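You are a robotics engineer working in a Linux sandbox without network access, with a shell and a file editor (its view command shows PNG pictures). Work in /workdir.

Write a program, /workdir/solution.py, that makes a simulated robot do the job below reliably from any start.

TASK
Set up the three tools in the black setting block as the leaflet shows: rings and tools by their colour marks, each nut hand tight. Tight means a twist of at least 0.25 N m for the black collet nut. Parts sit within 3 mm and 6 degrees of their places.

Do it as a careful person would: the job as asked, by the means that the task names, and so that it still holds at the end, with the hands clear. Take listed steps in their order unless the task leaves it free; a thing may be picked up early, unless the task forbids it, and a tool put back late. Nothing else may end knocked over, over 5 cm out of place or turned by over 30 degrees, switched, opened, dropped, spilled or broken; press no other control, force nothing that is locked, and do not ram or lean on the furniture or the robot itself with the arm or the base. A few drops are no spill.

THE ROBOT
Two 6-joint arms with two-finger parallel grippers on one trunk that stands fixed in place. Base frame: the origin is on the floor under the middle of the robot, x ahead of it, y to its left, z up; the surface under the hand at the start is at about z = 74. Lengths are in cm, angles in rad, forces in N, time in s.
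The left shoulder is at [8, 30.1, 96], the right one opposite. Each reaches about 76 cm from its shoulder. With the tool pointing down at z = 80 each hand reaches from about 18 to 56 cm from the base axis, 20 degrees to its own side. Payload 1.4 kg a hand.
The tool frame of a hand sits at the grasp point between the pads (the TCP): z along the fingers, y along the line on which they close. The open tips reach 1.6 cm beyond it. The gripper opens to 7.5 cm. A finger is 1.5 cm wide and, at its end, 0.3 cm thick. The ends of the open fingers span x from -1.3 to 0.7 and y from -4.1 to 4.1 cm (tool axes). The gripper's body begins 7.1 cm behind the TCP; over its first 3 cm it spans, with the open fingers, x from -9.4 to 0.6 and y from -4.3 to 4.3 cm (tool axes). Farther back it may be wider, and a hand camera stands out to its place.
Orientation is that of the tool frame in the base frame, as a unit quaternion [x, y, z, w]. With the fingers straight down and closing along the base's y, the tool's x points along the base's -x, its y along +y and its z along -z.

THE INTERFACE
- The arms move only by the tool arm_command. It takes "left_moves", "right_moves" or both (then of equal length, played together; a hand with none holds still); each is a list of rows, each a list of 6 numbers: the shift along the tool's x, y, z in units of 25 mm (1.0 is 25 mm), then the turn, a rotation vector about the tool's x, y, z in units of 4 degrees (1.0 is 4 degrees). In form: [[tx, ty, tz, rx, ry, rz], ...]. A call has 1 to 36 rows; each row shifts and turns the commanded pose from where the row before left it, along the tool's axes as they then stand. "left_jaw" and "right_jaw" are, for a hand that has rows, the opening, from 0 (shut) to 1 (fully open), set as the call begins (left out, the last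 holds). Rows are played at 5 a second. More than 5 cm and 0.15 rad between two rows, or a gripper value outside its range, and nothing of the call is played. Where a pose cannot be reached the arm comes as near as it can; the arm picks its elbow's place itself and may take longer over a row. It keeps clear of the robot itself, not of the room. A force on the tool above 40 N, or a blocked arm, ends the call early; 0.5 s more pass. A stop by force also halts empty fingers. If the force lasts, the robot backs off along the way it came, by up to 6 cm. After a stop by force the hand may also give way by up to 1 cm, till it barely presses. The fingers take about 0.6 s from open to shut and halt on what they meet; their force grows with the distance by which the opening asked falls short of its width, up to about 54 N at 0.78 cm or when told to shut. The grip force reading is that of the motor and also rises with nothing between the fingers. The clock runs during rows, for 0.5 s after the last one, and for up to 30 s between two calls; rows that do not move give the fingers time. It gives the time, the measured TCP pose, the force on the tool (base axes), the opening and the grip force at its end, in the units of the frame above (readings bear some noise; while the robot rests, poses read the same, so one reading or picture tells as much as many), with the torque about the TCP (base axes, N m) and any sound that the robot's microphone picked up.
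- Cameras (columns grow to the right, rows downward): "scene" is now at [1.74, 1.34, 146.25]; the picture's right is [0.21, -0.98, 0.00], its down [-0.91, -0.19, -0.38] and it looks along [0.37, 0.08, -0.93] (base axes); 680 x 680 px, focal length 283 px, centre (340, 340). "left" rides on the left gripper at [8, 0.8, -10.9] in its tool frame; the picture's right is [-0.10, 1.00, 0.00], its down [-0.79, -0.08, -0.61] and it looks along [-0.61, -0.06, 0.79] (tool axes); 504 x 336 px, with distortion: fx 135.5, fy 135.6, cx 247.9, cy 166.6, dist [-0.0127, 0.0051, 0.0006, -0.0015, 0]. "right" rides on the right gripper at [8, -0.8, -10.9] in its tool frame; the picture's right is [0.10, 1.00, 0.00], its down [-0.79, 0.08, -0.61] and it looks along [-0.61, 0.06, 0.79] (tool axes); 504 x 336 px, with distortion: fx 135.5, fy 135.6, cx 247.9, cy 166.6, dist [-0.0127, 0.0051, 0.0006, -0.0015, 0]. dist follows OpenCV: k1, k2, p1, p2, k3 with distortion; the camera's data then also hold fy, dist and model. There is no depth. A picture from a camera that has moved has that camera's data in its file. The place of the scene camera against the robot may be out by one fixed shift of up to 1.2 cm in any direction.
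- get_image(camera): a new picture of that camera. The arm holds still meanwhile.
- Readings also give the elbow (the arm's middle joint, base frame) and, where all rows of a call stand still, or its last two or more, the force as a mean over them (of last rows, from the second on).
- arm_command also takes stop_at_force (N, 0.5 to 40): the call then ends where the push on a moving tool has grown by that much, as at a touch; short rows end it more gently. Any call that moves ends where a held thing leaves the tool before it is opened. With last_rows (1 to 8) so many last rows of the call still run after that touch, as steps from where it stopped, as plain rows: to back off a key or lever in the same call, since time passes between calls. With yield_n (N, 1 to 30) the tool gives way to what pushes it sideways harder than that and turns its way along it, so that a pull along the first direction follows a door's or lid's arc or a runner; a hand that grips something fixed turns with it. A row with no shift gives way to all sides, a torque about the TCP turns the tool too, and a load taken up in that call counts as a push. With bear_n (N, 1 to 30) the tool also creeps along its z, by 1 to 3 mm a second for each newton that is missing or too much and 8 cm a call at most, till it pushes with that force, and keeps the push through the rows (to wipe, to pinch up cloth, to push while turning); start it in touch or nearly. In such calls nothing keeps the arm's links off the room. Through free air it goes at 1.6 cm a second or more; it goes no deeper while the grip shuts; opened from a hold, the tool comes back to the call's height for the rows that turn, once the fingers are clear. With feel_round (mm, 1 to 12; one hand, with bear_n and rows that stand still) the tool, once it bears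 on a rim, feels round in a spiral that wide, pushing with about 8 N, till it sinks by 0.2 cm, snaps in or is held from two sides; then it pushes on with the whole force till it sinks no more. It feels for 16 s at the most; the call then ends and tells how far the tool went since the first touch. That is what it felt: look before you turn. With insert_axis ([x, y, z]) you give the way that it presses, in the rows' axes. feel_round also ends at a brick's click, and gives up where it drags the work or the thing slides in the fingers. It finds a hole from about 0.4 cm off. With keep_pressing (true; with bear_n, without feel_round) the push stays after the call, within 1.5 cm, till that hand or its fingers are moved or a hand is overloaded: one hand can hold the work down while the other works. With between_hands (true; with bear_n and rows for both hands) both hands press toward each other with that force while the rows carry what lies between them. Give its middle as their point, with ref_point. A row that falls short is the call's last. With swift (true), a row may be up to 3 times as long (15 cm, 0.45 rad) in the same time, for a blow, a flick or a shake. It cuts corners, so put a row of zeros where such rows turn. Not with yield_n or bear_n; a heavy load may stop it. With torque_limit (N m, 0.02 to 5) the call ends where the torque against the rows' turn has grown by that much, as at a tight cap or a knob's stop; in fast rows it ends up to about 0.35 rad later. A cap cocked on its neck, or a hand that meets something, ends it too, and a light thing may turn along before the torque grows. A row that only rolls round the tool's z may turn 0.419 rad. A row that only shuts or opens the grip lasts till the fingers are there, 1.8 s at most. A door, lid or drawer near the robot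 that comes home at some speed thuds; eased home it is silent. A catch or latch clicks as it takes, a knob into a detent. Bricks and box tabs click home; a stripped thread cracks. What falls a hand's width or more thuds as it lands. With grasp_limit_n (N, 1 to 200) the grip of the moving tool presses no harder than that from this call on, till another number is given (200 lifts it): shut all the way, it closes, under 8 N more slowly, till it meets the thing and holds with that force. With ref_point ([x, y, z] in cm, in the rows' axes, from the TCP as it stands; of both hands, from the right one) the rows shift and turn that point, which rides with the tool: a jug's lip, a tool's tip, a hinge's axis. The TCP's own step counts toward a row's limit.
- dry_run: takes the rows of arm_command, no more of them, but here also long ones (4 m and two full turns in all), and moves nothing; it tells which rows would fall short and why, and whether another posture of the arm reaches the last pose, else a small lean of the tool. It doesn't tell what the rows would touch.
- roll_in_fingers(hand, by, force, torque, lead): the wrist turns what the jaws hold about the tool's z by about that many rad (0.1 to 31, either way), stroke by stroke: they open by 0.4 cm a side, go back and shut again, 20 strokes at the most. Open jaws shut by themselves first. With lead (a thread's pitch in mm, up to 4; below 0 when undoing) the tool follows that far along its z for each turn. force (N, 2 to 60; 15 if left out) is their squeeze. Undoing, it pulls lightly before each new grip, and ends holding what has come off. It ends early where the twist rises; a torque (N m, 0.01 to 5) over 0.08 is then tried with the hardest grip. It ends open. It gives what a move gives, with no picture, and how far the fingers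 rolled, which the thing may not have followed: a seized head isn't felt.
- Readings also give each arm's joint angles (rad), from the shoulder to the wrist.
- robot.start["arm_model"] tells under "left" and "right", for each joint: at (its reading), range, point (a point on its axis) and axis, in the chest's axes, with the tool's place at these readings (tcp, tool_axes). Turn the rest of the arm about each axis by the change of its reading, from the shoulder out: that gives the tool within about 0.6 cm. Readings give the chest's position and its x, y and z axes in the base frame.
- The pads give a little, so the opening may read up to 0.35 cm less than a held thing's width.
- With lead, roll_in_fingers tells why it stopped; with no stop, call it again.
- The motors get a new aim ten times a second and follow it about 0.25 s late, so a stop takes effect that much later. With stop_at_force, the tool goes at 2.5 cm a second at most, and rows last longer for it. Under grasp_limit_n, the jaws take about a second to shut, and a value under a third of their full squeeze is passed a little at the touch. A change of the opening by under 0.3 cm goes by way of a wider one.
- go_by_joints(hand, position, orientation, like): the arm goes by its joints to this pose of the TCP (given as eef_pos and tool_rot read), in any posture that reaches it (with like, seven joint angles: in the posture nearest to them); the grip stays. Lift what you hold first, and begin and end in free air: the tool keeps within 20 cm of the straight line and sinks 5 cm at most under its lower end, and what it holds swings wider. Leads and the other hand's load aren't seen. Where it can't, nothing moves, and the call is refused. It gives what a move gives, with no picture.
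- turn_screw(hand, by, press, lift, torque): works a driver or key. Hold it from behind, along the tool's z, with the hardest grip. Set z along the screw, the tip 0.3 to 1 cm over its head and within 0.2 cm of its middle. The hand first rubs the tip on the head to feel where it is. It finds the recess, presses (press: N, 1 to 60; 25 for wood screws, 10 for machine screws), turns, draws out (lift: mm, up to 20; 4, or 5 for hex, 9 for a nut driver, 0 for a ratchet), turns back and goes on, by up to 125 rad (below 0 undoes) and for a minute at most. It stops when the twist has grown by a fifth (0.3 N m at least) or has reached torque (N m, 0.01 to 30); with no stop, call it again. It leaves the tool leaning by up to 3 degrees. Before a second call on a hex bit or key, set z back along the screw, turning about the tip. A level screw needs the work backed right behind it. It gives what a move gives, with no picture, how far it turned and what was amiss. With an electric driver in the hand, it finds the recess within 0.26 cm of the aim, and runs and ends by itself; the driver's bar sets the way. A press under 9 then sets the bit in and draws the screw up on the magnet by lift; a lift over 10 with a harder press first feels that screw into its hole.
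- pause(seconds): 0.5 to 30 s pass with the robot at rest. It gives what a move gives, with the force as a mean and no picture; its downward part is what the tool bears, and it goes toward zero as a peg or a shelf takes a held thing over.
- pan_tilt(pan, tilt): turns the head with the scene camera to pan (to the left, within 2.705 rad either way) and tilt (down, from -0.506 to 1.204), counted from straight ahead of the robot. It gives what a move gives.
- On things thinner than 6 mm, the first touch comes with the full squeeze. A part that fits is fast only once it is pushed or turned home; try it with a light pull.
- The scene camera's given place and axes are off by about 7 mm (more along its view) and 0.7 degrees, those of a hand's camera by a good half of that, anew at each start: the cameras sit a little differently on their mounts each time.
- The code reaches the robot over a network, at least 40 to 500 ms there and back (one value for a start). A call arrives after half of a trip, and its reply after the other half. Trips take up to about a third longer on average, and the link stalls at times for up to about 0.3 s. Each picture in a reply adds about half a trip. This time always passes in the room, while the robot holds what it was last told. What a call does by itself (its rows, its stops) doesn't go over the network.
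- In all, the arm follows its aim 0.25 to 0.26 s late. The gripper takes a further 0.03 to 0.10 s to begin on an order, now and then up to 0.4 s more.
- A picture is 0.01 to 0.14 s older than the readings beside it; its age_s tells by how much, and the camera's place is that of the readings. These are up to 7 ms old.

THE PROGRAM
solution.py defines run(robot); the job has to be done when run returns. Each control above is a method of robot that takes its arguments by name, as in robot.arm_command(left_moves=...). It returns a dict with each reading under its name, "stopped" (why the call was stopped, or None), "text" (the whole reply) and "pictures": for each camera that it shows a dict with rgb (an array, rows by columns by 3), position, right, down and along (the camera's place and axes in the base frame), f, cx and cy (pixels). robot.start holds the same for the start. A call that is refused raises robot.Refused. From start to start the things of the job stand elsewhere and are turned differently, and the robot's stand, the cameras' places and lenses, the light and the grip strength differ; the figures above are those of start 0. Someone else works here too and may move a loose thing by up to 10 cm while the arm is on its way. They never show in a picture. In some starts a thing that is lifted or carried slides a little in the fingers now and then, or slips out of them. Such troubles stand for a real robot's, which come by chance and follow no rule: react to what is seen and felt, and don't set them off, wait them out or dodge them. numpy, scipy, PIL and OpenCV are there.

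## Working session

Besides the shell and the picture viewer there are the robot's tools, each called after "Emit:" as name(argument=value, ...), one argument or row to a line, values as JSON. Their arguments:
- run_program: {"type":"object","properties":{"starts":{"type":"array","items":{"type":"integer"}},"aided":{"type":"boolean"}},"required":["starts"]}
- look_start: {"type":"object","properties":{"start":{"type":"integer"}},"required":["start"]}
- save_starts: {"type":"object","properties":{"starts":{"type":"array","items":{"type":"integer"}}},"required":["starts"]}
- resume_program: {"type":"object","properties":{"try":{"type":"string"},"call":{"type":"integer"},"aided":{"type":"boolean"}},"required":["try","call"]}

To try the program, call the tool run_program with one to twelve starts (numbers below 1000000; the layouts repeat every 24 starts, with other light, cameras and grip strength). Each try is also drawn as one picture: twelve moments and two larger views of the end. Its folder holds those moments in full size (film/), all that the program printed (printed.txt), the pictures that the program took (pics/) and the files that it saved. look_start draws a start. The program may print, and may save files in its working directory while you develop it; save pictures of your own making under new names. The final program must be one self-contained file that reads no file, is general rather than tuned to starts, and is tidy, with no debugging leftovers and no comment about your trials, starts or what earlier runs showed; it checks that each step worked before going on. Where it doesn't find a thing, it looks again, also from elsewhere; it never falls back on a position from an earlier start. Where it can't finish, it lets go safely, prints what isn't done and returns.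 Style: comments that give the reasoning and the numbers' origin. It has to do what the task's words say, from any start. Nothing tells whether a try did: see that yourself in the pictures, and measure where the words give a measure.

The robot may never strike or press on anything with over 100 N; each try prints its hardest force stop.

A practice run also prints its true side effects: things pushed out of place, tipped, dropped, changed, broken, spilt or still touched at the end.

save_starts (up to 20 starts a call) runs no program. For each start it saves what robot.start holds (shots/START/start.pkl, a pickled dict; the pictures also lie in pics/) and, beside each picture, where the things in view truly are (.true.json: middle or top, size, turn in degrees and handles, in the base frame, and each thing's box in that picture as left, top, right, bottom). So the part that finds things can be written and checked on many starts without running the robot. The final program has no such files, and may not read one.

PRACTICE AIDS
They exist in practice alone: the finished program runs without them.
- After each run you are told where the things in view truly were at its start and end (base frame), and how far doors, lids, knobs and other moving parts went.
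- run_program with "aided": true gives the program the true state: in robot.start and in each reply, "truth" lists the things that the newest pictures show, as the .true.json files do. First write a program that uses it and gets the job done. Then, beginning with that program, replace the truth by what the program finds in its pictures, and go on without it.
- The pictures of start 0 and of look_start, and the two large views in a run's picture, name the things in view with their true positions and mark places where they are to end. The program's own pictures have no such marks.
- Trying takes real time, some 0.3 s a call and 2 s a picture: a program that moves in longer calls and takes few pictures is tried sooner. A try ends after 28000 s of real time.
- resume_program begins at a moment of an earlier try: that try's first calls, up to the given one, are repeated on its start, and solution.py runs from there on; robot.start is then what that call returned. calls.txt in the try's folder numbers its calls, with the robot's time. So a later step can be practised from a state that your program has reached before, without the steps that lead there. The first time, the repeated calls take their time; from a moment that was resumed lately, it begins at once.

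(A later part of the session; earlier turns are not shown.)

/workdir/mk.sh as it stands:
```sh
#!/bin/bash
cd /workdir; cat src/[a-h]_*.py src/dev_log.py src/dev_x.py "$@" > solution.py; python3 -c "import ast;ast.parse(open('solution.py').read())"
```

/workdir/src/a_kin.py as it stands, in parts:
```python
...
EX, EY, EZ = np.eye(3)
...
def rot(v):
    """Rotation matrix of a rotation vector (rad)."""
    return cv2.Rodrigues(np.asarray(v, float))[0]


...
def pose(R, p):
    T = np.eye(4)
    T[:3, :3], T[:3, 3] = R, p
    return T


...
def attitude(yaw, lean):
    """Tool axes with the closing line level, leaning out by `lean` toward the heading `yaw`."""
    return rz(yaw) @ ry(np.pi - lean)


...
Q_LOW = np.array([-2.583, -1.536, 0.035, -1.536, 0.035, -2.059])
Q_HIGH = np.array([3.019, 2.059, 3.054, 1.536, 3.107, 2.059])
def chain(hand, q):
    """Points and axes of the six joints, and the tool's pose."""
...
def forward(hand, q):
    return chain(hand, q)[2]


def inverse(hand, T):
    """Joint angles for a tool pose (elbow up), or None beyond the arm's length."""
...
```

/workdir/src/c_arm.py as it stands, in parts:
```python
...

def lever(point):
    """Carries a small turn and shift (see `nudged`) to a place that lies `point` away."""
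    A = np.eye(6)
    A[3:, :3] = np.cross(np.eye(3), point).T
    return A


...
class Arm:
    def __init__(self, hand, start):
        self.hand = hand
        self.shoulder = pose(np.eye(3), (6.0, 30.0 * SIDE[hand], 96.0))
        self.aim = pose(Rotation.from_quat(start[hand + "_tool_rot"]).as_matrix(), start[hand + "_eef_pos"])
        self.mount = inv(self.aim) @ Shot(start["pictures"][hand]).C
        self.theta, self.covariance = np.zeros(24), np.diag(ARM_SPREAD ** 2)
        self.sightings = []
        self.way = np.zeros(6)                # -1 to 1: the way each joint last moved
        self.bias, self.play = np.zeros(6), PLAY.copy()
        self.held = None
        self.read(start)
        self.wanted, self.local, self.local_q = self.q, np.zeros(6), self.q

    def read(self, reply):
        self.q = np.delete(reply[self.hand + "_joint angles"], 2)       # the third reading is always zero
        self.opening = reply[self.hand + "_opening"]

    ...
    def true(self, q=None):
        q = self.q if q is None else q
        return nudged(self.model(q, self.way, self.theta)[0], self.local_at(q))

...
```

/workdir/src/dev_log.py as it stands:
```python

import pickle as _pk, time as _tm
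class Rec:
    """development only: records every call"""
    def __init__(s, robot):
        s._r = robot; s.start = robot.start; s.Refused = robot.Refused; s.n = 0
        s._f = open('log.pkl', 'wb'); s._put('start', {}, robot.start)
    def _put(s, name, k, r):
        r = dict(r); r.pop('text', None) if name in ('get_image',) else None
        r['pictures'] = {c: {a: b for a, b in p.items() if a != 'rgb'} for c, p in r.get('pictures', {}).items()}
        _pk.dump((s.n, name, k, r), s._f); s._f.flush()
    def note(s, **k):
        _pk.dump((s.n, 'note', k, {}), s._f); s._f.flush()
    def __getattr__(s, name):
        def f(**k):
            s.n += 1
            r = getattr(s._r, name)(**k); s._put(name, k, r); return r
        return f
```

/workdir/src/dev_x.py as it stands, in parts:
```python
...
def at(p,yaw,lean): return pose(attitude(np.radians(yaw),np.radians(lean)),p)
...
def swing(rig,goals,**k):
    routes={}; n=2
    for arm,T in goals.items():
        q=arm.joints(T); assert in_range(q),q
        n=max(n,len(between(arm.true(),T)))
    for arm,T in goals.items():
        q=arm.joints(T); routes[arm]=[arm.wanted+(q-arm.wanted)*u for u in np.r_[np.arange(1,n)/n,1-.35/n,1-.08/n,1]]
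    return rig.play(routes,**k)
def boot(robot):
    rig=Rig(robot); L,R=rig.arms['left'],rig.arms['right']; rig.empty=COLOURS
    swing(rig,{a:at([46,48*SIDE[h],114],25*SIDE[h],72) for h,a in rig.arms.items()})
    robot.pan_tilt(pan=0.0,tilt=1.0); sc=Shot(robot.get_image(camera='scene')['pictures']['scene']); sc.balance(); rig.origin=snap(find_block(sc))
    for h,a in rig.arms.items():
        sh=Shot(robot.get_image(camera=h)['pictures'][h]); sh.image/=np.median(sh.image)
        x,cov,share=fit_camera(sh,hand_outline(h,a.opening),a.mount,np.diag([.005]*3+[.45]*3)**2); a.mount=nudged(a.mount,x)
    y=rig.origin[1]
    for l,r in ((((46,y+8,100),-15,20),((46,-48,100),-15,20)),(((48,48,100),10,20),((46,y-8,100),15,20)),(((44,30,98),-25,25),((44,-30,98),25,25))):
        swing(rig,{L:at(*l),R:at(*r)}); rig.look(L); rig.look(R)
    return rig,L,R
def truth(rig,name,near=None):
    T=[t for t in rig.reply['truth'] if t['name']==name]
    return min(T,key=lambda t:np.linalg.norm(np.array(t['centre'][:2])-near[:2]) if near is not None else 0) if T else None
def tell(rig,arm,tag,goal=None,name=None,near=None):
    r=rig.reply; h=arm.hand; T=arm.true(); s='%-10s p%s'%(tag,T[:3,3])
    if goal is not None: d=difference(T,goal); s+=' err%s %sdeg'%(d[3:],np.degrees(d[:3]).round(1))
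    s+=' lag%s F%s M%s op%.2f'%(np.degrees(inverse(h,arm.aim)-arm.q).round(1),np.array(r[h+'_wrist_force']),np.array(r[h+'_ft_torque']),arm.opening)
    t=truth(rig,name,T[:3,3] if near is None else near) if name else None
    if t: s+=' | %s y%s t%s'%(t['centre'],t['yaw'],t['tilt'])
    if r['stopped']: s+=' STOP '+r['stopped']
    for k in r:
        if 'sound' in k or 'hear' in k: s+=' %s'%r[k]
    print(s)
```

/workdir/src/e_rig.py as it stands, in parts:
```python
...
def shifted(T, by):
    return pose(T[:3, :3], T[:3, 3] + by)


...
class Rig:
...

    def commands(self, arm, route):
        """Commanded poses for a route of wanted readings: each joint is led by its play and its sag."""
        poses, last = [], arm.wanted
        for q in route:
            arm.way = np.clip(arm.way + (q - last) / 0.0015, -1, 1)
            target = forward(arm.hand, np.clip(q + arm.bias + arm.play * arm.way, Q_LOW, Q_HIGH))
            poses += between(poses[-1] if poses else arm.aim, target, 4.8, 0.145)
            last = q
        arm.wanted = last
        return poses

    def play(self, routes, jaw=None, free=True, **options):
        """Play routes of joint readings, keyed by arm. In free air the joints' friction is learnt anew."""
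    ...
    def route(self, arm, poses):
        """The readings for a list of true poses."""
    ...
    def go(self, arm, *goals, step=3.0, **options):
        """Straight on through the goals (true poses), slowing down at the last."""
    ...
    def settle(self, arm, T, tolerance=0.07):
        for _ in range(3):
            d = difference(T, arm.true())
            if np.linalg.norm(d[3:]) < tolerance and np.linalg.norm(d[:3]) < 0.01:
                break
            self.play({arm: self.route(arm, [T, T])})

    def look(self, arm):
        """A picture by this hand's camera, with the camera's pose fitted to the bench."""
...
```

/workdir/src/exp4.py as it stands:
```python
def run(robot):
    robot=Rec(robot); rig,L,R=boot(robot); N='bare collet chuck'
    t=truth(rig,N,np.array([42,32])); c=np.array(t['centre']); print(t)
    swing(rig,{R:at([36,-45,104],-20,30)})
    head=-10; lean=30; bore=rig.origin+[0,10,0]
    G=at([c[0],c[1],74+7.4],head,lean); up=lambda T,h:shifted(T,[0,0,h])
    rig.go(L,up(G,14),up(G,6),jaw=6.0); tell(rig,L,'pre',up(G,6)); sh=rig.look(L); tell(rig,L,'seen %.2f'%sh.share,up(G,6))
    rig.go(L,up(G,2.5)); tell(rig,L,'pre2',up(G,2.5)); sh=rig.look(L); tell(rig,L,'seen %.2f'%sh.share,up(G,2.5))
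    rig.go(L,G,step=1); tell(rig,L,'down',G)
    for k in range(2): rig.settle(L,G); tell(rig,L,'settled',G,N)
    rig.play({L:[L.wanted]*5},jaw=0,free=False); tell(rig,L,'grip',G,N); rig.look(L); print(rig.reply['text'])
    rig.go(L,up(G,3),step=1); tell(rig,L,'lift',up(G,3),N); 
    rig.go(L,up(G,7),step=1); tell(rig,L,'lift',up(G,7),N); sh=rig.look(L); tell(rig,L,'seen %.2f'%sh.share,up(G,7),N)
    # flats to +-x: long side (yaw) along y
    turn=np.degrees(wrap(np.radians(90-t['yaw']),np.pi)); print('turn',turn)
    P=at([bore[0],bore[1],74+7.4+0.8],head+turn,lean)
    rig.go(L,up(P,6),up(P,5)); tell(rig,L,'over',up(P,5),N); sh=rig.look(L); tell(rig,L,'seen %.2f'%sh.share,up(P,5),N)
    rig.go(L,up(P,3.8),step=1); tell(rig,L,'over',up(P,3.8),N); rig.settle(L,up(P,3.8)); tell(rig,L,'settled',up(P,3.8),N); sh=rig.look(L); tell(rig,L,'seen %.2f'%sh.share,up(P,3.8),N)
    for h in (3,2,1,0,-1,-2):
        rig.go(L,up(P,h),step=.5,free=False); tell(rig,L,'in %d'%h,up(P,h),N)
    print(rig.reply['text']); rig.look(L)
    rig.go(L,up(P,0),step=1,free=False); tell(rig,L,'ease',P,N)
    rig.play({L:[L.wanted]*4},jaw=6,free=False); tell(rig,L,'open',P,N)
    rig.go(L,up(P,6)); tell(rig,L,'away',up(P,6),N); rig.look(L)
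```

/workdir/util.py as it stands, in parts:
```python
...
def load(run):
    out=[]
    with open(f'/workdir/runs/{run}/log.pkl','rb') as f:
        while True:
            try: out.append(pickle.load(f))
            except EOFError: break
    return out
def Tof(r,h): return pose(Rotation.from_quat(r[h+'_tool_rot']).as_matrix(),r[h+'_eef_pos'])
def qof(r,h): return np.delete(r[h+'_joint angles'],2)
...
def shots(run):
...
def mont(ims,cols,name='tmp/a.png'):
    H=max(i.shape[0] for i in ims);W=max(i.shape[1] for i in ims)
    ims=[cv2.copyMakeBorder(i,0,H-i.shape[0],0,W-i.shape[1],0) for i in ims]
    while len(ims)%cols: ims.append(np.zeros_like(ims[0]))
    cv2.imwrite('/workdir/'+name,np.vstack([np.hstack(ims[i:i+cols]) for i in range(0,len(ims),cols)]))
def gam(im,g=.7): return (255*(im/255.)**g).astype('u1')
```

Emit:
run_program(
  starts=[24],
  aided=true,
)

```text
start 24: the program crashed; ended at 12 s after 8 calls; force stops 0; side effects: none; picture: runs/009_start24/film.png
truly, at the start (base frame, cm): bare collet chuck middle [42.0, 32.3, 78.9], turned -50.0 degrees; red marker ring middle [31.3, 35.5, 74.7], turned -123.0 degrees; spring collet middle [36.8, -23.3, 75.7], turned 47.0 degrees; twist drill middle [55.4, -18.7, 80.2], turned 14.0 degrees; bare collet chuck middle [51.8, 51.2, 78.9], turned 7.0 degrees; yellow marker ring middle [31.7, 27.6, 74.7], turned 179.0 degrees; spring collet middle [38.1, 13.9, 75.7], turned -164.0 degrees; countersink middle [35.5, 21.4, 78.3], turned 43.0 degrees; bare collet chuck middle [40.9, 57.2, 78.9], turned -52.0 degrees; green marker ring middle [50.8, 38.6, 74.7], turned 73.0 degrees; spring collet middle [67.2, -23.4, 75.7], turned -154.0 degrees; edge finder middle [54.1, -13.4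, 80.1], turned 14.0 degrees; black collet nut middle [33.1, 5.4, 75.2], turned -90.0 degrees; black collet nut middle [28.8, -1.7, 75.2], turned -47.0 degrees; black collet nut middle [37.1, -8.1, 75.2], turned 96.0 degrees; collet stand middle [45.9, -9.1, 74.8], turned -90.0 degrees
truly, at the end (base frame, cm): bare collet chuck middle [42.0, 32.3, 78.9], turned -50.0 degrees; red marker ring middle [31.3, 35.5, 74.7], turned -123.0 degrees; spring collet middle [36.8, -23.3, 75.7], turned 47.0 degrees; twist drill middle [55.4, -18.7, 80.2], turned 14.0 degrees; bare collet chuck middle [51.8, 51.2, 78.9], turned 7.0 degrees; yellow marker ring middle [31.7, 27.6, 74.7], turned 179.0 degrees; spring collet middle [38.1, 13.9, 75.7], turned -164.0 degrees; countersink middle [35.5, 21.4, 78.3], turned 43.0 degrees; bare collet chuck middle [40.9, 57.2, 78.9], turned -52.0 degrees; green marker ring middle [50.8, 38.6, 74.7], turned 73.0 degrees; spring collet middle [67.2, -23.4, 75.7], turned -154.0 degrees; edge finder middle [54.1, -13.4, 80.1], turned 14.0 degrees; black collet nut middle [33.1, 5.4, 75.2], turned -90.0 degrees; black collet nut middle [28.8, -1.7, 75.2], turned -47.0 degrees; black collet nut middle [37.1, -8.1, 75.2], turned 96.0 degrees; white box inner wall middle [44.9, -49.8, 74.1], turned to 0.0 degrees (shut 90.0, open 0.0)
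truly, parts that move: white box inner wall turns from 90 (shut) to 0 (open) degrees: 0 at the start, 0 to 0 on the way, 0 at the end
Traceback (most recent call last):
  File "solution.py", line 637, in run
    robot=Rec(robot); rig,L,R=boot(robot); N='bare collet chuck'
                              ~~~~^^^^^^^
  File "solution.py", line 621, in boot
    swing(rig,{L:at(*l),R:at(*r)}); rig.look(L); rig.look(R)
    ~~~~~^^^^^^^^^^^^^^^^^^^^^^^^^
  File "solution.py", line 607, in swing
    q=arm.joints(T); assert in_range(q),q
                            ~~~~~~~~^^^
AssertionError: None
```

```bash
cd /workdir; python3 - <<'E'
s=open('src/dev_x.py').read()
s=s.replace("((((46,y+8,100),-15,20),((46,-48,100),-15,20)),(((48,48,100),10,20),((46,y-8,100),15,20)),","((((46,10,100),-15,20),((46,-48,100),-15,20)),(((48,48,100),10,20),((46,-10,100),15,20)),")
open('src/dev_x.py','w').write(s)
E
./mk.sh src/exp4.py
```

```text
(no output)
```

Emit:
run_program(
  starts=[24],
  aided=true,
)

```text
start 24: the program ran to its end; ended at 63 s after 49 calls; force stops 0; side effects: none; picture: runs/010_start24/film.png
truly, at the start (base frame, cm): bare collet chuck middle [42.0, 32.3, 78.9], turned -50.0 degrees; red marker ring middle [31.3, 35.5, 74.7], turned -123.0 degrees; spring collet middle [36.8, -23.3, 75.7], turned 47.0 degrees; twist drill middle [55.4, -18.7, 80.2], turned 14.0 degrees; bare collet chuck middle [51.8, 51.2, 78.9], turned 7.0 degrees; yellow marker ring middle [31.7, 27.6, 74.7], turned 179.0 degrees; spring collet middle [38.1, 13.9, 75.7], turned -164.0 degrees; countersink middle [35.5, 21.4, 78.3], turned 43.0 degrees; bare collet chuck middle [40.9, 57.2, 78.9], turned -52.0 degrees; green marker ring middle [50.8, 38.6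, 74.7], turned 73.0 degrees; spring collet middle [67.2, -23.4, 75.7], turned -154.0 degrees; edge finder middle [54.1, -13.4, 80.1], turned 14.0 degrees; black collet nut middle [33.1, 5.4, 75.2], turned -90.0 degrees; black collet nut middle [28.8, -1.7, 75.2], turned -47.0 degrees; black collet nut middle [37.1, -8.1, 75.2], turned 96.0 degrees; collet stand middle [45.9, -9.1, 74.8], turned -90.0 degrees
truly, at the end (base frame, cm): bare collet chuck middle [49.4, 28.9, 79.9], turned -89.0 degrees; red marker ring middle [31.3, 35.5, 74.7], turned -123.0 degrees; spring collet middle [36.8, -23.3, 75.7], turned 47.0 degrees; twist drill middle [55.4, -18.7, 80.2], turned 14.0 degrees; bare collet chuck middle [51.8, 51.2, 78.9], turned 7.0 degrees; yellow marker ring middle [31.7, 27.6, 74.7], turned 179.0 degrees; spring collet middle [38.1, 13.9, 75.7], turned -164.0 degrees; countersink middle [35.5, 21.4, 78.3], turned 43.0 degrees; bare collet chuck middle [40.9, 57.2, 78.9], turned -52.0 degrees; green marker ring middle [50.8, 38.6, 74.7], turned 73.0 degrees; spring collet middle [67.2, -23.4, 75.7], turned -154.0 degrees; edge finder middle [54.1, -13.4, 80.1], turned 14.0 degrees; black collet nut middle [33.1, 5.4, 75.2], turned -90.0 degrees; black collet nut middle [28.8, -1.7, 75.2], turned -47.0 degrees; black collet nut middle [37.1, -8.1, 75.2], turned 96.0 degrees; tool setting leaflet middle [71.4, 19.9, 87.3], turned -92.0 degrees
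truly, parts that move: white box inner wall turns from 90 (shut) to 0 (open) degrees: 0 at the start, 0 to 0 on the way, 0 at the end
 29.0, 83.5] y-89.0 t1
in 3       p[49.54 28.91 85.31] err[0.04 0.01 0.11] [-0.1 -0.   0. ]deg lag[ 0.2 -1.3 -0.7 -2.9 -1.8 -0.2] F[ 1.   0.4 -6. ] M[0.03 0.01 0.  ] op3.94 | [49.4, 28.9, 82.8] y-89.0 t0
in 2       p[49.54 28.77 84.32] err[ 0.04 -0.13  0.12] [-0.1 -0.  -0.2]deg lag[-0.  -1.3 -0.7 -2.9 -1.8 -0.3] F[ 1.   0.4 -5.7] M[-0.05  0.02  0.  ] op3.94 | [49.4, 28.9, 81.8] y-89.0 t0
in 1       p[49.5  28.78 83.27] err[-0.   -0.12  0.07] [-0.   0.1 -0.4]deg lag[-0.2 -1.4 -0.6 -3.1 -1.8 -0.1] F[-0.1 -0.3 -6.3] M[-0.01  0.06  0.04] op3.94 | [49.4, 28.9, 80.8] y-89.0 t0
in 0       p[49.54 28.86 82.46] err[ 0.04 -0.04  0.26] [ 0.  -0.2 -0.2]deg lag[-0.2 -1.  -0.8 -2.9 -1.8 -0.2] F[ 0.5 -1.2 -3.9] M[0.   0.12 0.01] op3.94 | [49.4, 28.9, 79.9] y-89.0 t0
in -1      p[49.53 28.83 82.35] err[ 0.03 -0.07  1.15] [-0.1 -0.2 -0.3]deg lag[-0.3  0.  -0.1 -4.7 -1.7 -0.2] F[-0.9  1.5  0. ] M[-0.03  0.27 -0.05] op3.94 | [49.4, 28.9, 79.9] y-89.0 t0
in -2      p[49.51 28.75 82.22] err[ 0.01 -0.15  2.02] [-0.7 -0.3 -0.3]deg lag[-0.1  1.1  0.4 -6.1 -1.  -0.3] F[-1.1  2.1  5.5] M[ 0.03  0.44 -0.15] op3.94 | [49.4, 28.9, 79.9] y-89.0 t0
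time: 58.3
left_eef_pos: [49.48, 29.17, 83.07]
left_tool_rot: [0.393, 0.872, -0.114, 0.267]
left_wrist_force: [-1.1, 2.1, 5.5]
left_ft_torque: [0.03, 0.44, -0.15]
left_opening: 3.94
left_grip_force: 54.0
left_joint angles: [-0.08, 0.522, 0.0, 1.817, 0.414, 1.119, -0.838]
left_elbow: [21.1, 31.18, 118.9]
right_eef_pos: [35.6, -44.87, 103.39]
right_tool_rot: [0.17, 0.954, -0.039, 0.242]
right_wrist_force: [1.4, -0.2, 0.3]
right_ft_torque: [-0.03, -0.01, 0.01]
right_opening: 7.5
right_grip_force: 0.1
right_joint angles: [-0.485, -0.045, 0.0, 1.686, 1.011, 1.501, -0.115]
right_elbow: [6.7, -30.41, 122.39]
left joints allow a turn about the tool's z of: [1.222, -2.967]
chest position: [0.01, 0.01, 95.98]
chest axes: [[1.0, 0.0, 0.0002], [0.0, 1.0, 0.0], [-0.0002, 0.0, 1.0]]
head pan, tilt: [0.0, 1.002]
ease       p[49.5  28.88 82.44] err[-0.   -0.02  0.24] [-0.5 -0.2 -0.2]deg lag[ 0.3 -2.8 -2.3 -2.4 -0.6 -0.2] F[-1.9 -0.2 -9.1] M[-0.08 -0.06 -0.02] op3.94 | [49.4, 28.9, 80.0] y-89.0 t0
open       p[51.09 28.91 84.06] err[1.59 0.01 1.86] [-0.5 -3.8 -0.3]deg lag[ 0.3 -1.8 -0.7 -1.5 -0.3 -0.2] F[-0.1  0.2 -2.8] M[0.02 0.09 0.08] op6.04 | [49.4, 28.9, 79.9] y-89.0 t0
away       p[51.57 28.75 90.84] err[ 2.07 -0.15  2.64] [-0.4 -6.1 -0.3]deg lag[ 0.1 -1.1 -0.6  0.2 -0.1  0.1] F[ 0.3  0.5 -2. ] M[-0.06 -0.04 -0.02] op6.04 | [49.4, 28.9, 79.9] y-89.0 t0
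```

```bash
cd /workdir; grep -v "^left\|^right\|^chest\|^head\|^time" runs/010_start24/printed.txt | head -22; grep -n "arm_command\|get_image" runs/010_start24/calls.txt | cut -c1-90 | tail -3; python3 -c "
from util import *
S=shots('010_start24')[12:]
mont([gam(s['bgr']) for s in S],3)
"
```

```text
{'name': 'bare collet chuck', 'centre': [42.0, 32.3, 78.9], 'size': [6.3, 5.3, 9.8], 'yaw': -50.0, 'tilt': 0, 'foot_top_z': [74.0, 83.8]}
pre        p[41.96 32.4  87.36] err[-0.04  0.1  -0.04] [ 0.3 -0.  -0.2]deg lag[-0.2  0.6  0.7 -0.6 -0.1 -0.2] F[ 0.9 -0.9  1.9] M[-0.02  0.04  0.07] op6.00
seen 0.66  p[42.04 32.29 87.55] err[ 0.04 -0.01  0.15] [ 0.4 -0.  -0.3]deg lag[-0.2  0.6  0.7 -0.6 -0.1 -0.2] F[ 0.9 -0.9  1.9] M[-0.02  0.04  0.07] op6.00
pre2       p[41.98 32.21 83.85] err[-0.02 -0.09 -0.05] [ 0.1 -0.  -0.2]deg lag[-0.4  0.6  0.5 -0.4 -0.7  0.1] F[-0.2 -0.3  1.1] M[ 0.04  0.06 -0.01] op6.00
seen 0.61  p[41.93 32.29 83.89] err[-0.07 -0.01 -0.01] [ 0.2  0.2 -0.1]deg lag[-0.4  0.6  0.5 -0.4 -0.7  0.1] F[-0.2 -0.3  1.1] M[ 0.04  0.06 -0.01] op6.00
down       p[41.87 32.37 81.42] err[-0.13  0.07  0.02] [-0.5  0.3  0.1]deg lag[-0.   0.7  0.6 -0.9 -0.2  0.1] F[0.2 0.1 1.4] M[0.01 0.05 0.02] op6.00
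settled    p[41.91 32.16 81.37] err[-0.09 -0.14 -0.03] [ 0.1  0.3 -0.2]deg lag[ 0.2  0.7 -0.7 -0.   0.4 -0.1] F[-3.2 -0.3  0.6] M[-0.04  0.    0.03] op6.00 | [42.0, 32.3, 78.9] y-50.0 t0
settled    p[41.99 32.31 81.38] err[-0.01  0.01 -0.02] [ 0.1  0.1 -0. ]deg lag[-0.2  0.2  0.4 -0.4 -0.3  0.1] F[-2.6 -0.7  0.8] M[ 0.03 -0.04  0.01] op6.00 | [42.0, 32.3, 78.9] y-50.0 t0
grip       p[41.98 32.27 81.38] err[-0.02 -0.03 -0.02] [-0.2  0.1 -0.2]deg lag[-0.1  0.3  0.4 -0.4  0.1  0.2] F[-0.6 -0.7  0.2] M[ 0.11 -0.04  0.  ] op3.94 | [42.0, 32.3, 78.9] y-50.0 t0
lift       p[39.98 32.14 82.63] err[-2.02 -0.16 -1.77] [-0.5  5.1  0.1]deg lag[ 0.1 -2.5 -1.8 -2.  -0.3  0.1] F[ 1.6  0.7 -8.8] M[ 0.01 -0.08 -0.01] op3.94 | [39.7, 32.2, 80.0] y-50.0 t5
lift       p[41.24 32.26 87.87] err[-0.76 -0.04 -0.53] [-0.1  1.9 -0. ]deg lag[ 0.2 -2.6 -2.  -2.9 -0.3  0.2] F[ 0.  -0.8 -7.5] M[ 0.   -0.05  0.01] op3.94 | [41.1, 32.3, 85.3] y-49.0 t2
seen 0.61  p[41.24 32.29 87.81] err[-0.76 -0.01 -0.59] [0.  2.  0.1]deg lag[ 0.2 -2.6 -2.  -2.9 -0.3  0.2] F[ 0.  -0.8 -7.5] M[ 0.   -0.05  0.01] op3.94 | [41.1, 32.3, 85.3] y-49.0 t2
turn -40.00000000000001
over       p[49.43 29.25 86.58] err[-0.07  0.35 -0.62] [1.3 0.4 0.3]deg lag[ 0.1 -1.2 -0.9 -2.4 -1.6 -0.6] F[ 0.2  0.5 -5.7] M[-0.01 -0.01  0.01] op3.94 | [49.3, 29.4, 84.0] y-89.0 t2
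seen 0.69  p[49.43 29.35 86.46] err[-0.07  0.45 -0.74] [1.2 0.7 0.4]deg lag[ 0.1 -1.2 -0.9 -2.4 -1.6 -0.6] F[ 0.2  0.5 -5.7] M[-0.01 -0.01  0.01] op3.94 | [49.3, 29.4, 84.0] y-89.0 t2
over       p[49.46 28.98 85.88] err[-0.04  0.08 -0.12] [0.5 0.2 0. ]deg lag[ 0.1 -1.3 -0.8 -2.6 -2.1  0.1] F[ 1.4 -0.1 -5.6] M[ 0.02  0.   -0.03] op3.94 | [49.3, 29.0, 83.4] y-89.0 t1
settled    p[49.53 29.04 85.98] err[ 0.03  0.14 -0.02] [ 0.1 -0.1  0.2]deg lag[-0.  -3.1 -2.  -2.4 -1.9  0. ] F[ 1.3  0.5 -7.6] M[ 0.01 -0.03  0.02] op3.94 | [49.5, 29.0, 83.5] y-89.0 t1
seen 0.65  p[49.52 28.96 85.95] err[ 0.02  0.06 -0.05] [ 0.1 -0.1  0.1]deg lag[-0.  -3.1 -2.  -2.4 -1.9  0. ] F[ 1.3  0.5 -7.6] M[ 0.01 -0.03  0.02] op3.94 | [49.5, 29.0, 83.5] y-89.0 t1
in 3       p[49.54 28.91 85.31] err[0.04 0.01 0.11] [-0.1 -0.   0. ]deg lag[ 0.2 -1.3 -0.7 -2.9 -1.8 -0.2] F[ 1.   0.4 -6. ] M[0.03 0.01 0.  ] op3.94 | [49.4, 28.9, 82.8] y-89.0 t0
in 2       p[49.54 28.77 84.32] err[ 0.04 -0.13  0.12] [-0.1 -0.  -0.2]deg lag[-0.  -1.3 -0.7 -2.9 -1.8 -0.3] F[ 1.   0.4 -5.7] M[-0.05  0.02  0.  ] op3.94 | [49.4, 28.9, 81.8] y-89.0 t0
in 1       p[49.5  28.78 83.27] err[-0.   -0.12  0.07] [-0.   0.1 -0.4]deg lag[-0.2 -1.4 -0.6 -3.1 -1.8 -0.1] F[-0.1 -0.3 -6.3] M[-0.01  0.06  0.04] op3.94 | [49.4, 28.9, 80.8] y-89.0 t0
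in 0       p[49.54 28.86 82.46] err[ 0.04 -0.04  0.26] [ 0.  -0.2 -0.2]deg lag[-0.2 -1.  -0.8 -2.9 -1.8 -0.2] F[ 0.5 -1.2 -3.9] M[0.   0.12 0.01] op3.94 | [49.4, 28.9, 79.9] y-89.0 t0
47:47 61.6 s arm_command
48:48 63.0 s arm_command
49:49 63.2 s get_image
```

View /workdir/tmp/a.png

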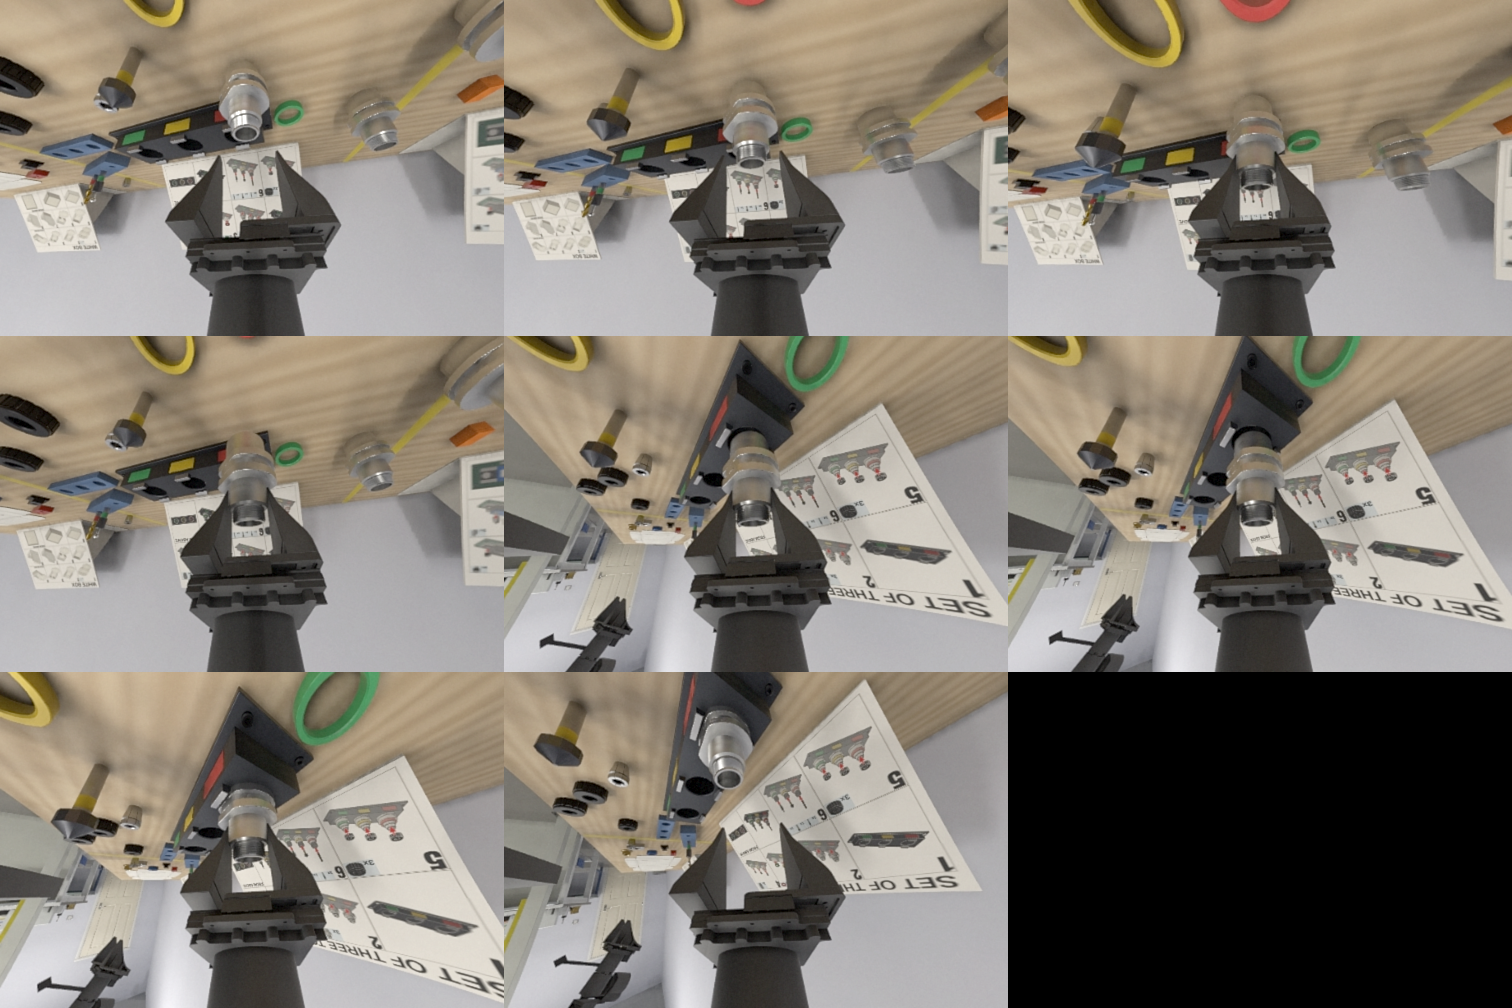

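```bash
cd /workdir; cat > t5.py <<'E'
from lib import *
L=load(sys.argv[1]); h=sys.argv[2]; aim=Tof(L[0][3],h); X=[];Y=[]
for n,name,k,r in L[1:]:
    if name!='arm_command': continue
    for row in k.get(h+'_moves',[]): aim=aim@pose(rot(np.radians(np.array(row[3:])*4)),np.array(row[:3])*2.5)
    q=qof(r,h); P,A,T=chain(h,q); F=np.array(r[h+'_wrist_force']); M=np.array(r[h+'_ft_torque'])
    tau=A@M+np.cross(A,T[:3,3]-P)@F/100; X.append(inverse(h,aim)-q); Y.append(tau)
X=np.array(X);Y=np.array(Y)
for j in range(6):
    c=np.linalg.lstsq(np.c_[X[:,j],np.ones(len(X))],-Y[:,j],rcond=None)[0]; print(j,c,np.std(-Y[:,j]-c[0]*X[:,j]-c[1]).round(3),np.std(Y[:,j]).round(3))
E
python3 t5.py 010_start24 left
```

```text
0 [18.393  0.122] 0.269 0.278
1 [55.219 -0.134] 0.842 1.49
2 [64.265 -0.247] 0.664 1.195
3 [ 2.864 -0.01 ] 0.537 0.542
4 [ 5.735 -0.059] 0.117 0.143
5 [3.497 0.015] 0.072 0.074
```

```bash
cd /workdir; cat >> t5.py <<'E'
np.set_printoptions(precision=2)
for x,y in list(zip(X,Y))[8:]: print(np.degrees(x),-y)
E
python3 t5.py 010_start24 left | tail -18
```

```text
[-0.2   0.21  0.36 -0.38 -0.31  0.08] [-0.17 -0.05 -0.79 -0.49  0.07 -0.04]
[-0.08  0.26  0.36 -0.37  0.1   0.2 ] [-0.24  0.03 -0.16 -0.08  0.02  0.03]
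[ 0.14 -2.48 -1.77 -2.   -0.33  0.1 ] [ 0.19 -2.54 -1.67 -0.16 -0.23  0.08]
[ 0.17 -2.61 -2.01 -2.86 -0.26  0.17] [-0.27 -2.46 -2.32 -0.6   0.02 -0.03]
[ 0.1  -1.19 -0.88 -2.38 -1.65 -0.61] [ 0.23 -2.32 -1.6  -0.28 -0.27  0.01]
[ 0.05 -1.26 -0.81 -2.6  -2.09  0.08] [-0.06 -2.18 -1.19 -0.02 -0.2   0.07]
[-0.24 -3.12 -0.79 -2.68 -1.81  0.24] [ 0.16 -2.88 -1.32  0.2  -0.36  0.11]
[-0.2  -3.16 -0.89 -2.64 -0.89  0.19] [ 0.29 -2.58 -0.3   0.88 -0.39  0.25]
[-0.01 -3.14 -2.03 -2.44 -1.86  0.02] [ 0.25 -2.99 -1.79 -0.15 -0.39  0.05]
[ 0.16 -1.32 -0.65 -2.87 -1.8  -0.23] [ 0.18 -2.38 -1.42 -0.14 -0.33  0.05]
[-0.04 -1.3  -0.66 -2.87 -1.81 -0.3 ] [ 0.18 -2.27 -1.32 -0.14 -0.24  0.01]
[-0.17 -1.39 -0.59 -3.09 -1.81 -0.13] [-0.09 -2.67 -1.9  -0.48 -0.2  -0.08]
[-0.25 -1.01 -0.77 -2.94 -1.82 -0.18] [-0.51 -1.68 -1.08 -0.27  0.04 -0.08]
[-0.26  0.01 -0.06 -4.66 -1.71 -0.23] [ 0.6  -0.37 -0.55 -0.45 -0.22 -0.06]
[-0.09  1.09  0.39 -6.13 -1.03 -0.28] [ 0.75  1.71  0.78 -0.31 -0.13 -0.02]
[ 0.31 -2.81 -2.27 -2.38 -0.56 -0.21] [-0.13 -3.95 -3.2  -0.97 -0.23 -0.06]
[ 0.31 -1.77 -0.67 -1.46 -0.27 -0.21] [ 0.17 -1.3  -0.96 -0.32 -0.2  -0.1 ]
[ 0.07 -1.1  -0.62  0.22 -0.14  0.1 ] [ 0.21 -0.82 -0.53 -0.06 -0.1   0.02]
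```

```bash
cd /workdir; python3 - <<'E'
from lib import *
q=np.array([-0.08,0.44,1.817,0.5,1.119,-0.838]); P,A,T=chain('left',q)
tau=np.cross(A,T[:3,3]-P)@np.array([0,0,6.6])/100; print(tau, tau/np.radians([1e9,-2.2,-1.4,-2.4,-1.35,1e9]))
E
```

```text
[ 0.    -2.653 -1.911 -0.409 -0.264 -0.002] [ 0.    69.095 78.205  9.764 11.212 -0.   ]
```

```bash
cd /workdir
python3 - <<'E'
s=open('src/e_rig.py').read()
s=s.replace('''    def commands(self, arm, route):
        """Commanded poses for a route of wanted readings: each joint is led by its play and its sag."""
        poses, last = [], arm.wanted
        for q in route:
            arm.way = np.clip(arm.way + (q - last) / 0.0015, -1, 1)
            target = forward(arm.hand, np.clip(q + arm.bias + arm.play * arm.way, Q_LOW, Q_HIGH))
''','''    def commands(self, arm, route):
        """Commanded poses for a route of wanted readings. Each joint is led by its play, its sag, and
        the stretch of its spring that gives the force asked of the hand."""
        poses, last = [], arm.wanted
        for q in route:
            arm.way = np.clip(arm.way + (q - last) / 0.0015, -1, 1)
            arm.exerted += np.clip(arm.force - arm.exerted, -2.0, 2.0)  # 2 N a row keeps it gentle
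            points, axes, T = chain(arm.hand, q)
            stretch = np.cross(axes, T[:3, 3] - points) @ arm.exerted / 100 / STIFFNESS
            target = forward(arm.hand, np.clip(q + arm.bias + arm.play * arm.way + stretch, Q_LOW, Q_HIGH))
''')
open('src/e_rig.py','w').write(s)
s=open('src/c_arm.py').read()
s=s.replace('''

def lever(point):''','''STIFFNESS = np.array([80.0, 80.0, 80.0, 10.0, 10.0, 10.0])             # N m per rad, from the sag under a chuck


def lever(point):''').replace("        self.held = None\n","        self.force, self.exerted = np.zeros(3), np.zeros(3)             # asked of the hand, and so far ramped up\n        self.held = None\n")
open('src/c_arm.py','w').write(s)
s=open('src/dev_x.py').read()
s=s.replace("def at(","_out=open('out.txt','w')\ndef print(*a): _out.write(' '.join(map(str,a))+'\\n'); _out.flush()\ndef at(",1)
s=s.replace("    s+=' lag%s F%s M%s op%.2f'%(np.degrees(inverse(h,arm.aim)-arm.q).round(1),np.array(r[h+'_wrist_force']),np.array(r[h+'_ft_torque']),arm.opening)",
"    s+=' F%s Mz%.2f op%.2f'%(np.array(r[h+'_wrist_force']),r[h+'_ft_torque'][2],arm.opening)")
s=s.replace("s='%-10s p%s'%(tag,T[:3,3])","s='%-8s'%tag").replace("%(d[3:],np.degrees(d[:3]).round(1))","%(d[3:],np.degrees(d[:3]).round(1))")
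s=s.replace("    for k in r:\n        if 'sound' in k or 'hear' in k: s+=' %s'%r[k]\n","    s+=''.join(' ##'+l for l in r['text'].split('\\n') if not l.startswith(('time','left','right','chest','head')))\n")
s+='''
up=lambda T,h:shifted(T,[0,0,h])
def grasp_pose(c,z,head,lean,g):
    T=at([c[0],c[1],z],head,lean); return shifted(T,-T[:3,:3]@np.array([g[0],0,g[1]]))
def pick(rig,A,N,near,h,head,lean,g,jaw,W,lift,limit=200):
    t=truth(rig,N,np.array(near)); G=grasp_pose(t['centre'],t['foot_top_z'][0]+h,head,lean,g); z=A.true()[2,3]
    rig.go(A,up(A.true(),max(0,96-z)),up(G,96-G[2,3]),up(G,4.5),jaw=jaw); rig.look(A)
    rig.go(A,up(G,1.0),step=1.5); rig.settle(A,up(G,1.0),.15); rig.go(A,G,step=1); tell(rig,A,'at '+N[-6:],G,N)
    rig.play({A:[A.wanted]*6},jaw=0,free=False,grasp_limit_n=limit); tell(rig,A,'grip',G,N); rig.look(A)
    A.force=W*EZ; rig.play({A:[A.wanted]*4},free=False); rig.go(A,up(G,4),step=1); tell(rig,A,'lift',up(G,4),N)
    rig.go(A,up(G,lift)); return t
def drop(rig,A,N,jaw,W=0):
    A.force=0*EZ; P=A.true(); rig.go(A,P,free=False); tell(rig,A,'eased',P,N); rig.play({A:[A.wanted]*4},jaw=jaw,free=False); tell(rig,A,'open',P,N)
    rig.go(A,up(P,5)); tell(rig,A,'away',up(P,5),N); rig.look(A)
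def lower(rig,A,N,P,hs,lift):
    rig.go(A,up(P,lift),up(P,hs[0]+1.5)); rig.look(A); rig.go(A,up(P,hs[0]),step=1); rig.settle(A,up(P,hs[0])); rig.look(A); tell(rig,A,'over',up(P,hs[0]),N)
    for h in hs[1:]: rig.go(A,up(P,h),step=.5,free=False); tell(rig,A,'in %.1f'%h,up(P,h),N)
'''
open('src/dev_x.py','w').write(s)
E
cat > src/exp5.py <<'E'
def run(robot):
    robot=Rec(robot); rig,L,R=boot(robot); bore=rig.origin+[0,0,0]
    swing(rig,{R:at([36,-45,104],-20,30)})
    N='bare collet chuck'; t=pick(rig,L,N,[42,32],7.4,10,30,(0,0),6,6.6,9)
    P=grasp_pose(bore,75+7.4,-30,30,(0,0)); lower(rig,L,N,P,[3.5,1,0],7); L.force=-3*EZ; rig.go(L,P,free=False); tell(rig,L,'press',P,N); drop(rig,L,N,6); rig.empty=('red','green')
    N='yellow marker ring'; g=(-.1,.9); t=pick(rig,L,N,[32,28],.95,-5,10,g,7.5,0.1,14,15)
    P=grasp_pose(bore,80.2+.95,-15,10,g); lower(rig,L,N,P,[5.2,3.5,2,1,0.4,0,-.4],9); drop(rig,L,N,7)
    N='spring collet'; t=pick(rig,L,N,[38,14],2.9,-25,10,g,5,0.5,16,20)
    P=grasp_pose(bore,84.8+2.9,-15,10,g); lower(rig,L,N,P,[.6,-1,-1.8,-2.2,-2.6],3); drop(rig,L,N,4.5)
    N='black collet nut'; g=(-.1,.6); t=pick(rig,L,N,[33,5],1.3,-45,25,g,6.5,1.0,16,30)
    P=grasp_pose(bore,84.8+1.3,30,25,g); lower(rig,L,N,P,[1.6,.6,0,-.4,-.8],4); rig.look(L)
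    L.force=-3*EZ; z=(L.true()@[g[0],0,g[1],1])[2]
    for k in range(4):
        for a,b in ((30,-20),(-20,-70)):
            rig.play({L:rig.route(L,[grasp_pose(bore,z,x,25,g) for x in np.linspace(a,b,14)[1:]])},free=False); P=grasp_pose(bore,z,b,25,g); tell(rig,L,'turn',P,N)
        z=(L.true()@[g[0],0,g[1],1])[2]; L.force=0*EZ
        rig.go(L,grasp_pose(bore,z,-70,25,g),free=False); rig.play({L:[L.wanted]*3},jaw=6,free=False); tell(rig,L,'open',P,N)
        rig.play({L:rig.route(L,[grasp_pose(bore,z,x,25,g) for x in np.linspace(-70,30,24)[1:]])}); rig.settle(L,grasp_pose(bore,z,30,25,g)); rig.look(L)
        if k==3: break
        rig.play({L:[L.wanted]*5},jaw=0,free=False); L.force=-2*EZ; tell(rig,L,'grip',grasp_pose(bore,z,30,25,g),N)
E
./mk.sh src/exp5.py; python3 - <<'E'
from lib import *
for p,y,l in [([49.5,18.9,86],30,25),([49.5,18.9,86],-70,25),([49.5,18.9,93],-15,10),([31.7,27.6,96],-5,10),([38,14,96],-25,10),([33,5,96],-45,25),([42,32,96],10,30)]:
    print(inverse('left',pose(attitude(np.radians(y),np.radians(l)),p)))
E
```

```text
[0.3   0.587 1.547 0.701 1.886 0.774]
[ 0.192  0.622  1.483  0.8    1.2   -0.986]
[ 0.25   0.746  0.984  1.237  1.569 -0.011]
[ 0.093 -0.045  1.933  1.079  1.572  0.005]
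[0.463 0.337 1.494 1.137 1.575 0.026]
[ 0.743  0.134  1.777  0.794  1.553 -0.038]
[-0.039  0.035  1.91   0.677  1.639  0.118]
```

Emit:
run_program(
  starts=[24],
  aided=true,
)

```text
start 24: the program ran to its end; ended at 226 s after 140 calls; force stops 0; side effects: none; picture: runs/011_start24/film.png
truly, at the start (base frame, cm): bare collet chuck middle [42.0, 32.3, 78.9], turned -50.0 degrees; red marker ring middle [31.3, 35.5, 74.7], turned -123.0 degrees; spring collet middle [36.8, -23.3, 75.7], turned 47.0 degrees; twist drill middle [55.4, -18.7, 80.2], turned 14.0 degrees; bare collet chuck middle [51.8, 51.2, 78.9], turned 7.0 degrees; yellow marker ring middle [31.7, 27.6, 74.7], turned 179.0 degrees; spring collet middle [38.1, 13.9, 75.7], turned -164.0 degrees; countersink middle [35.5, 21.4, 78.3], turned 43.0 degrees; bare collet chuck middle [40.9, 57.2, 78.9], turned -52.0 degrees; green marker ring middle [50.8, 38.6, 74.7], turned 73.0 degrees; spring collet middle [67.2, -23.4, 75.7], turned -154.0 degrees; edge finder middle [54.1, -13.4, 80.1], turned 14.0 degrees; black collet nut middle [33.1, 5.4, 75.2], turned -90.0 degrees; black collet nut middle [28.8, -1.7, 75.2], turned -47.0 degrees; black collet nut middle [37.1, -8.1, 75.2], turned 96.0 degrees; collet stand middle [45.9, -9.1, 74.8], turned -90.0 degrees
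truly, at the end (base frame, cm): bare collet chuck middle [49.4, 18.9, 79.9], turned -92.0 degrees; red marker ring middle [31.3, 35.5, 74.7], turned -123.0 degrees; spring collet middle [36.8, -23.3, 75.7], turned 47.0 degrees; twist drill middle [55.4, -18.7, 80.2], turned 14.0 degrees; bare collet chuck middle [51.8, 51.2, 78.9], turned 7.0 degrees; yellow marker ring middle [49.4, 18.9, 81.5], turned 170.0 degrees; countersink middle [38.3, 19.3, 75.0], turned 52.0 degrees; bare collet chuck middle [40.9, 57.2, 78.9], turned -52.0 degrees; green marker ring middle [50.8, 38.6, 74.7], turned 73.0 degrees; spring collet middle [67.2, -23.4, 75.7], turned -154.0 degrees; edge finder middle [54.1, -13.4, 80.1], turned 14.0 degrees; black collet nut middle [49.4, 18.9, 85.6], turned -55.0 degrees; black collet nut middle [28.8, -1.7, 75.2], turned -47.0 degrees; black collet nut middle [37.1, -8.1, 75.2], turned 96.0 degrees; tool setting leaflet middle [71.4, 19.9, 87.3], turned -92.0 degrees; brass bush middle [33.9, -39.1, 75.0], turned -90.0 degrees
truly, parts that move: white box inner wall turns from 90 (shut) to 0 (open) degrees: 0 at the start, 0 to 0 on the way, 0 at the end
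```

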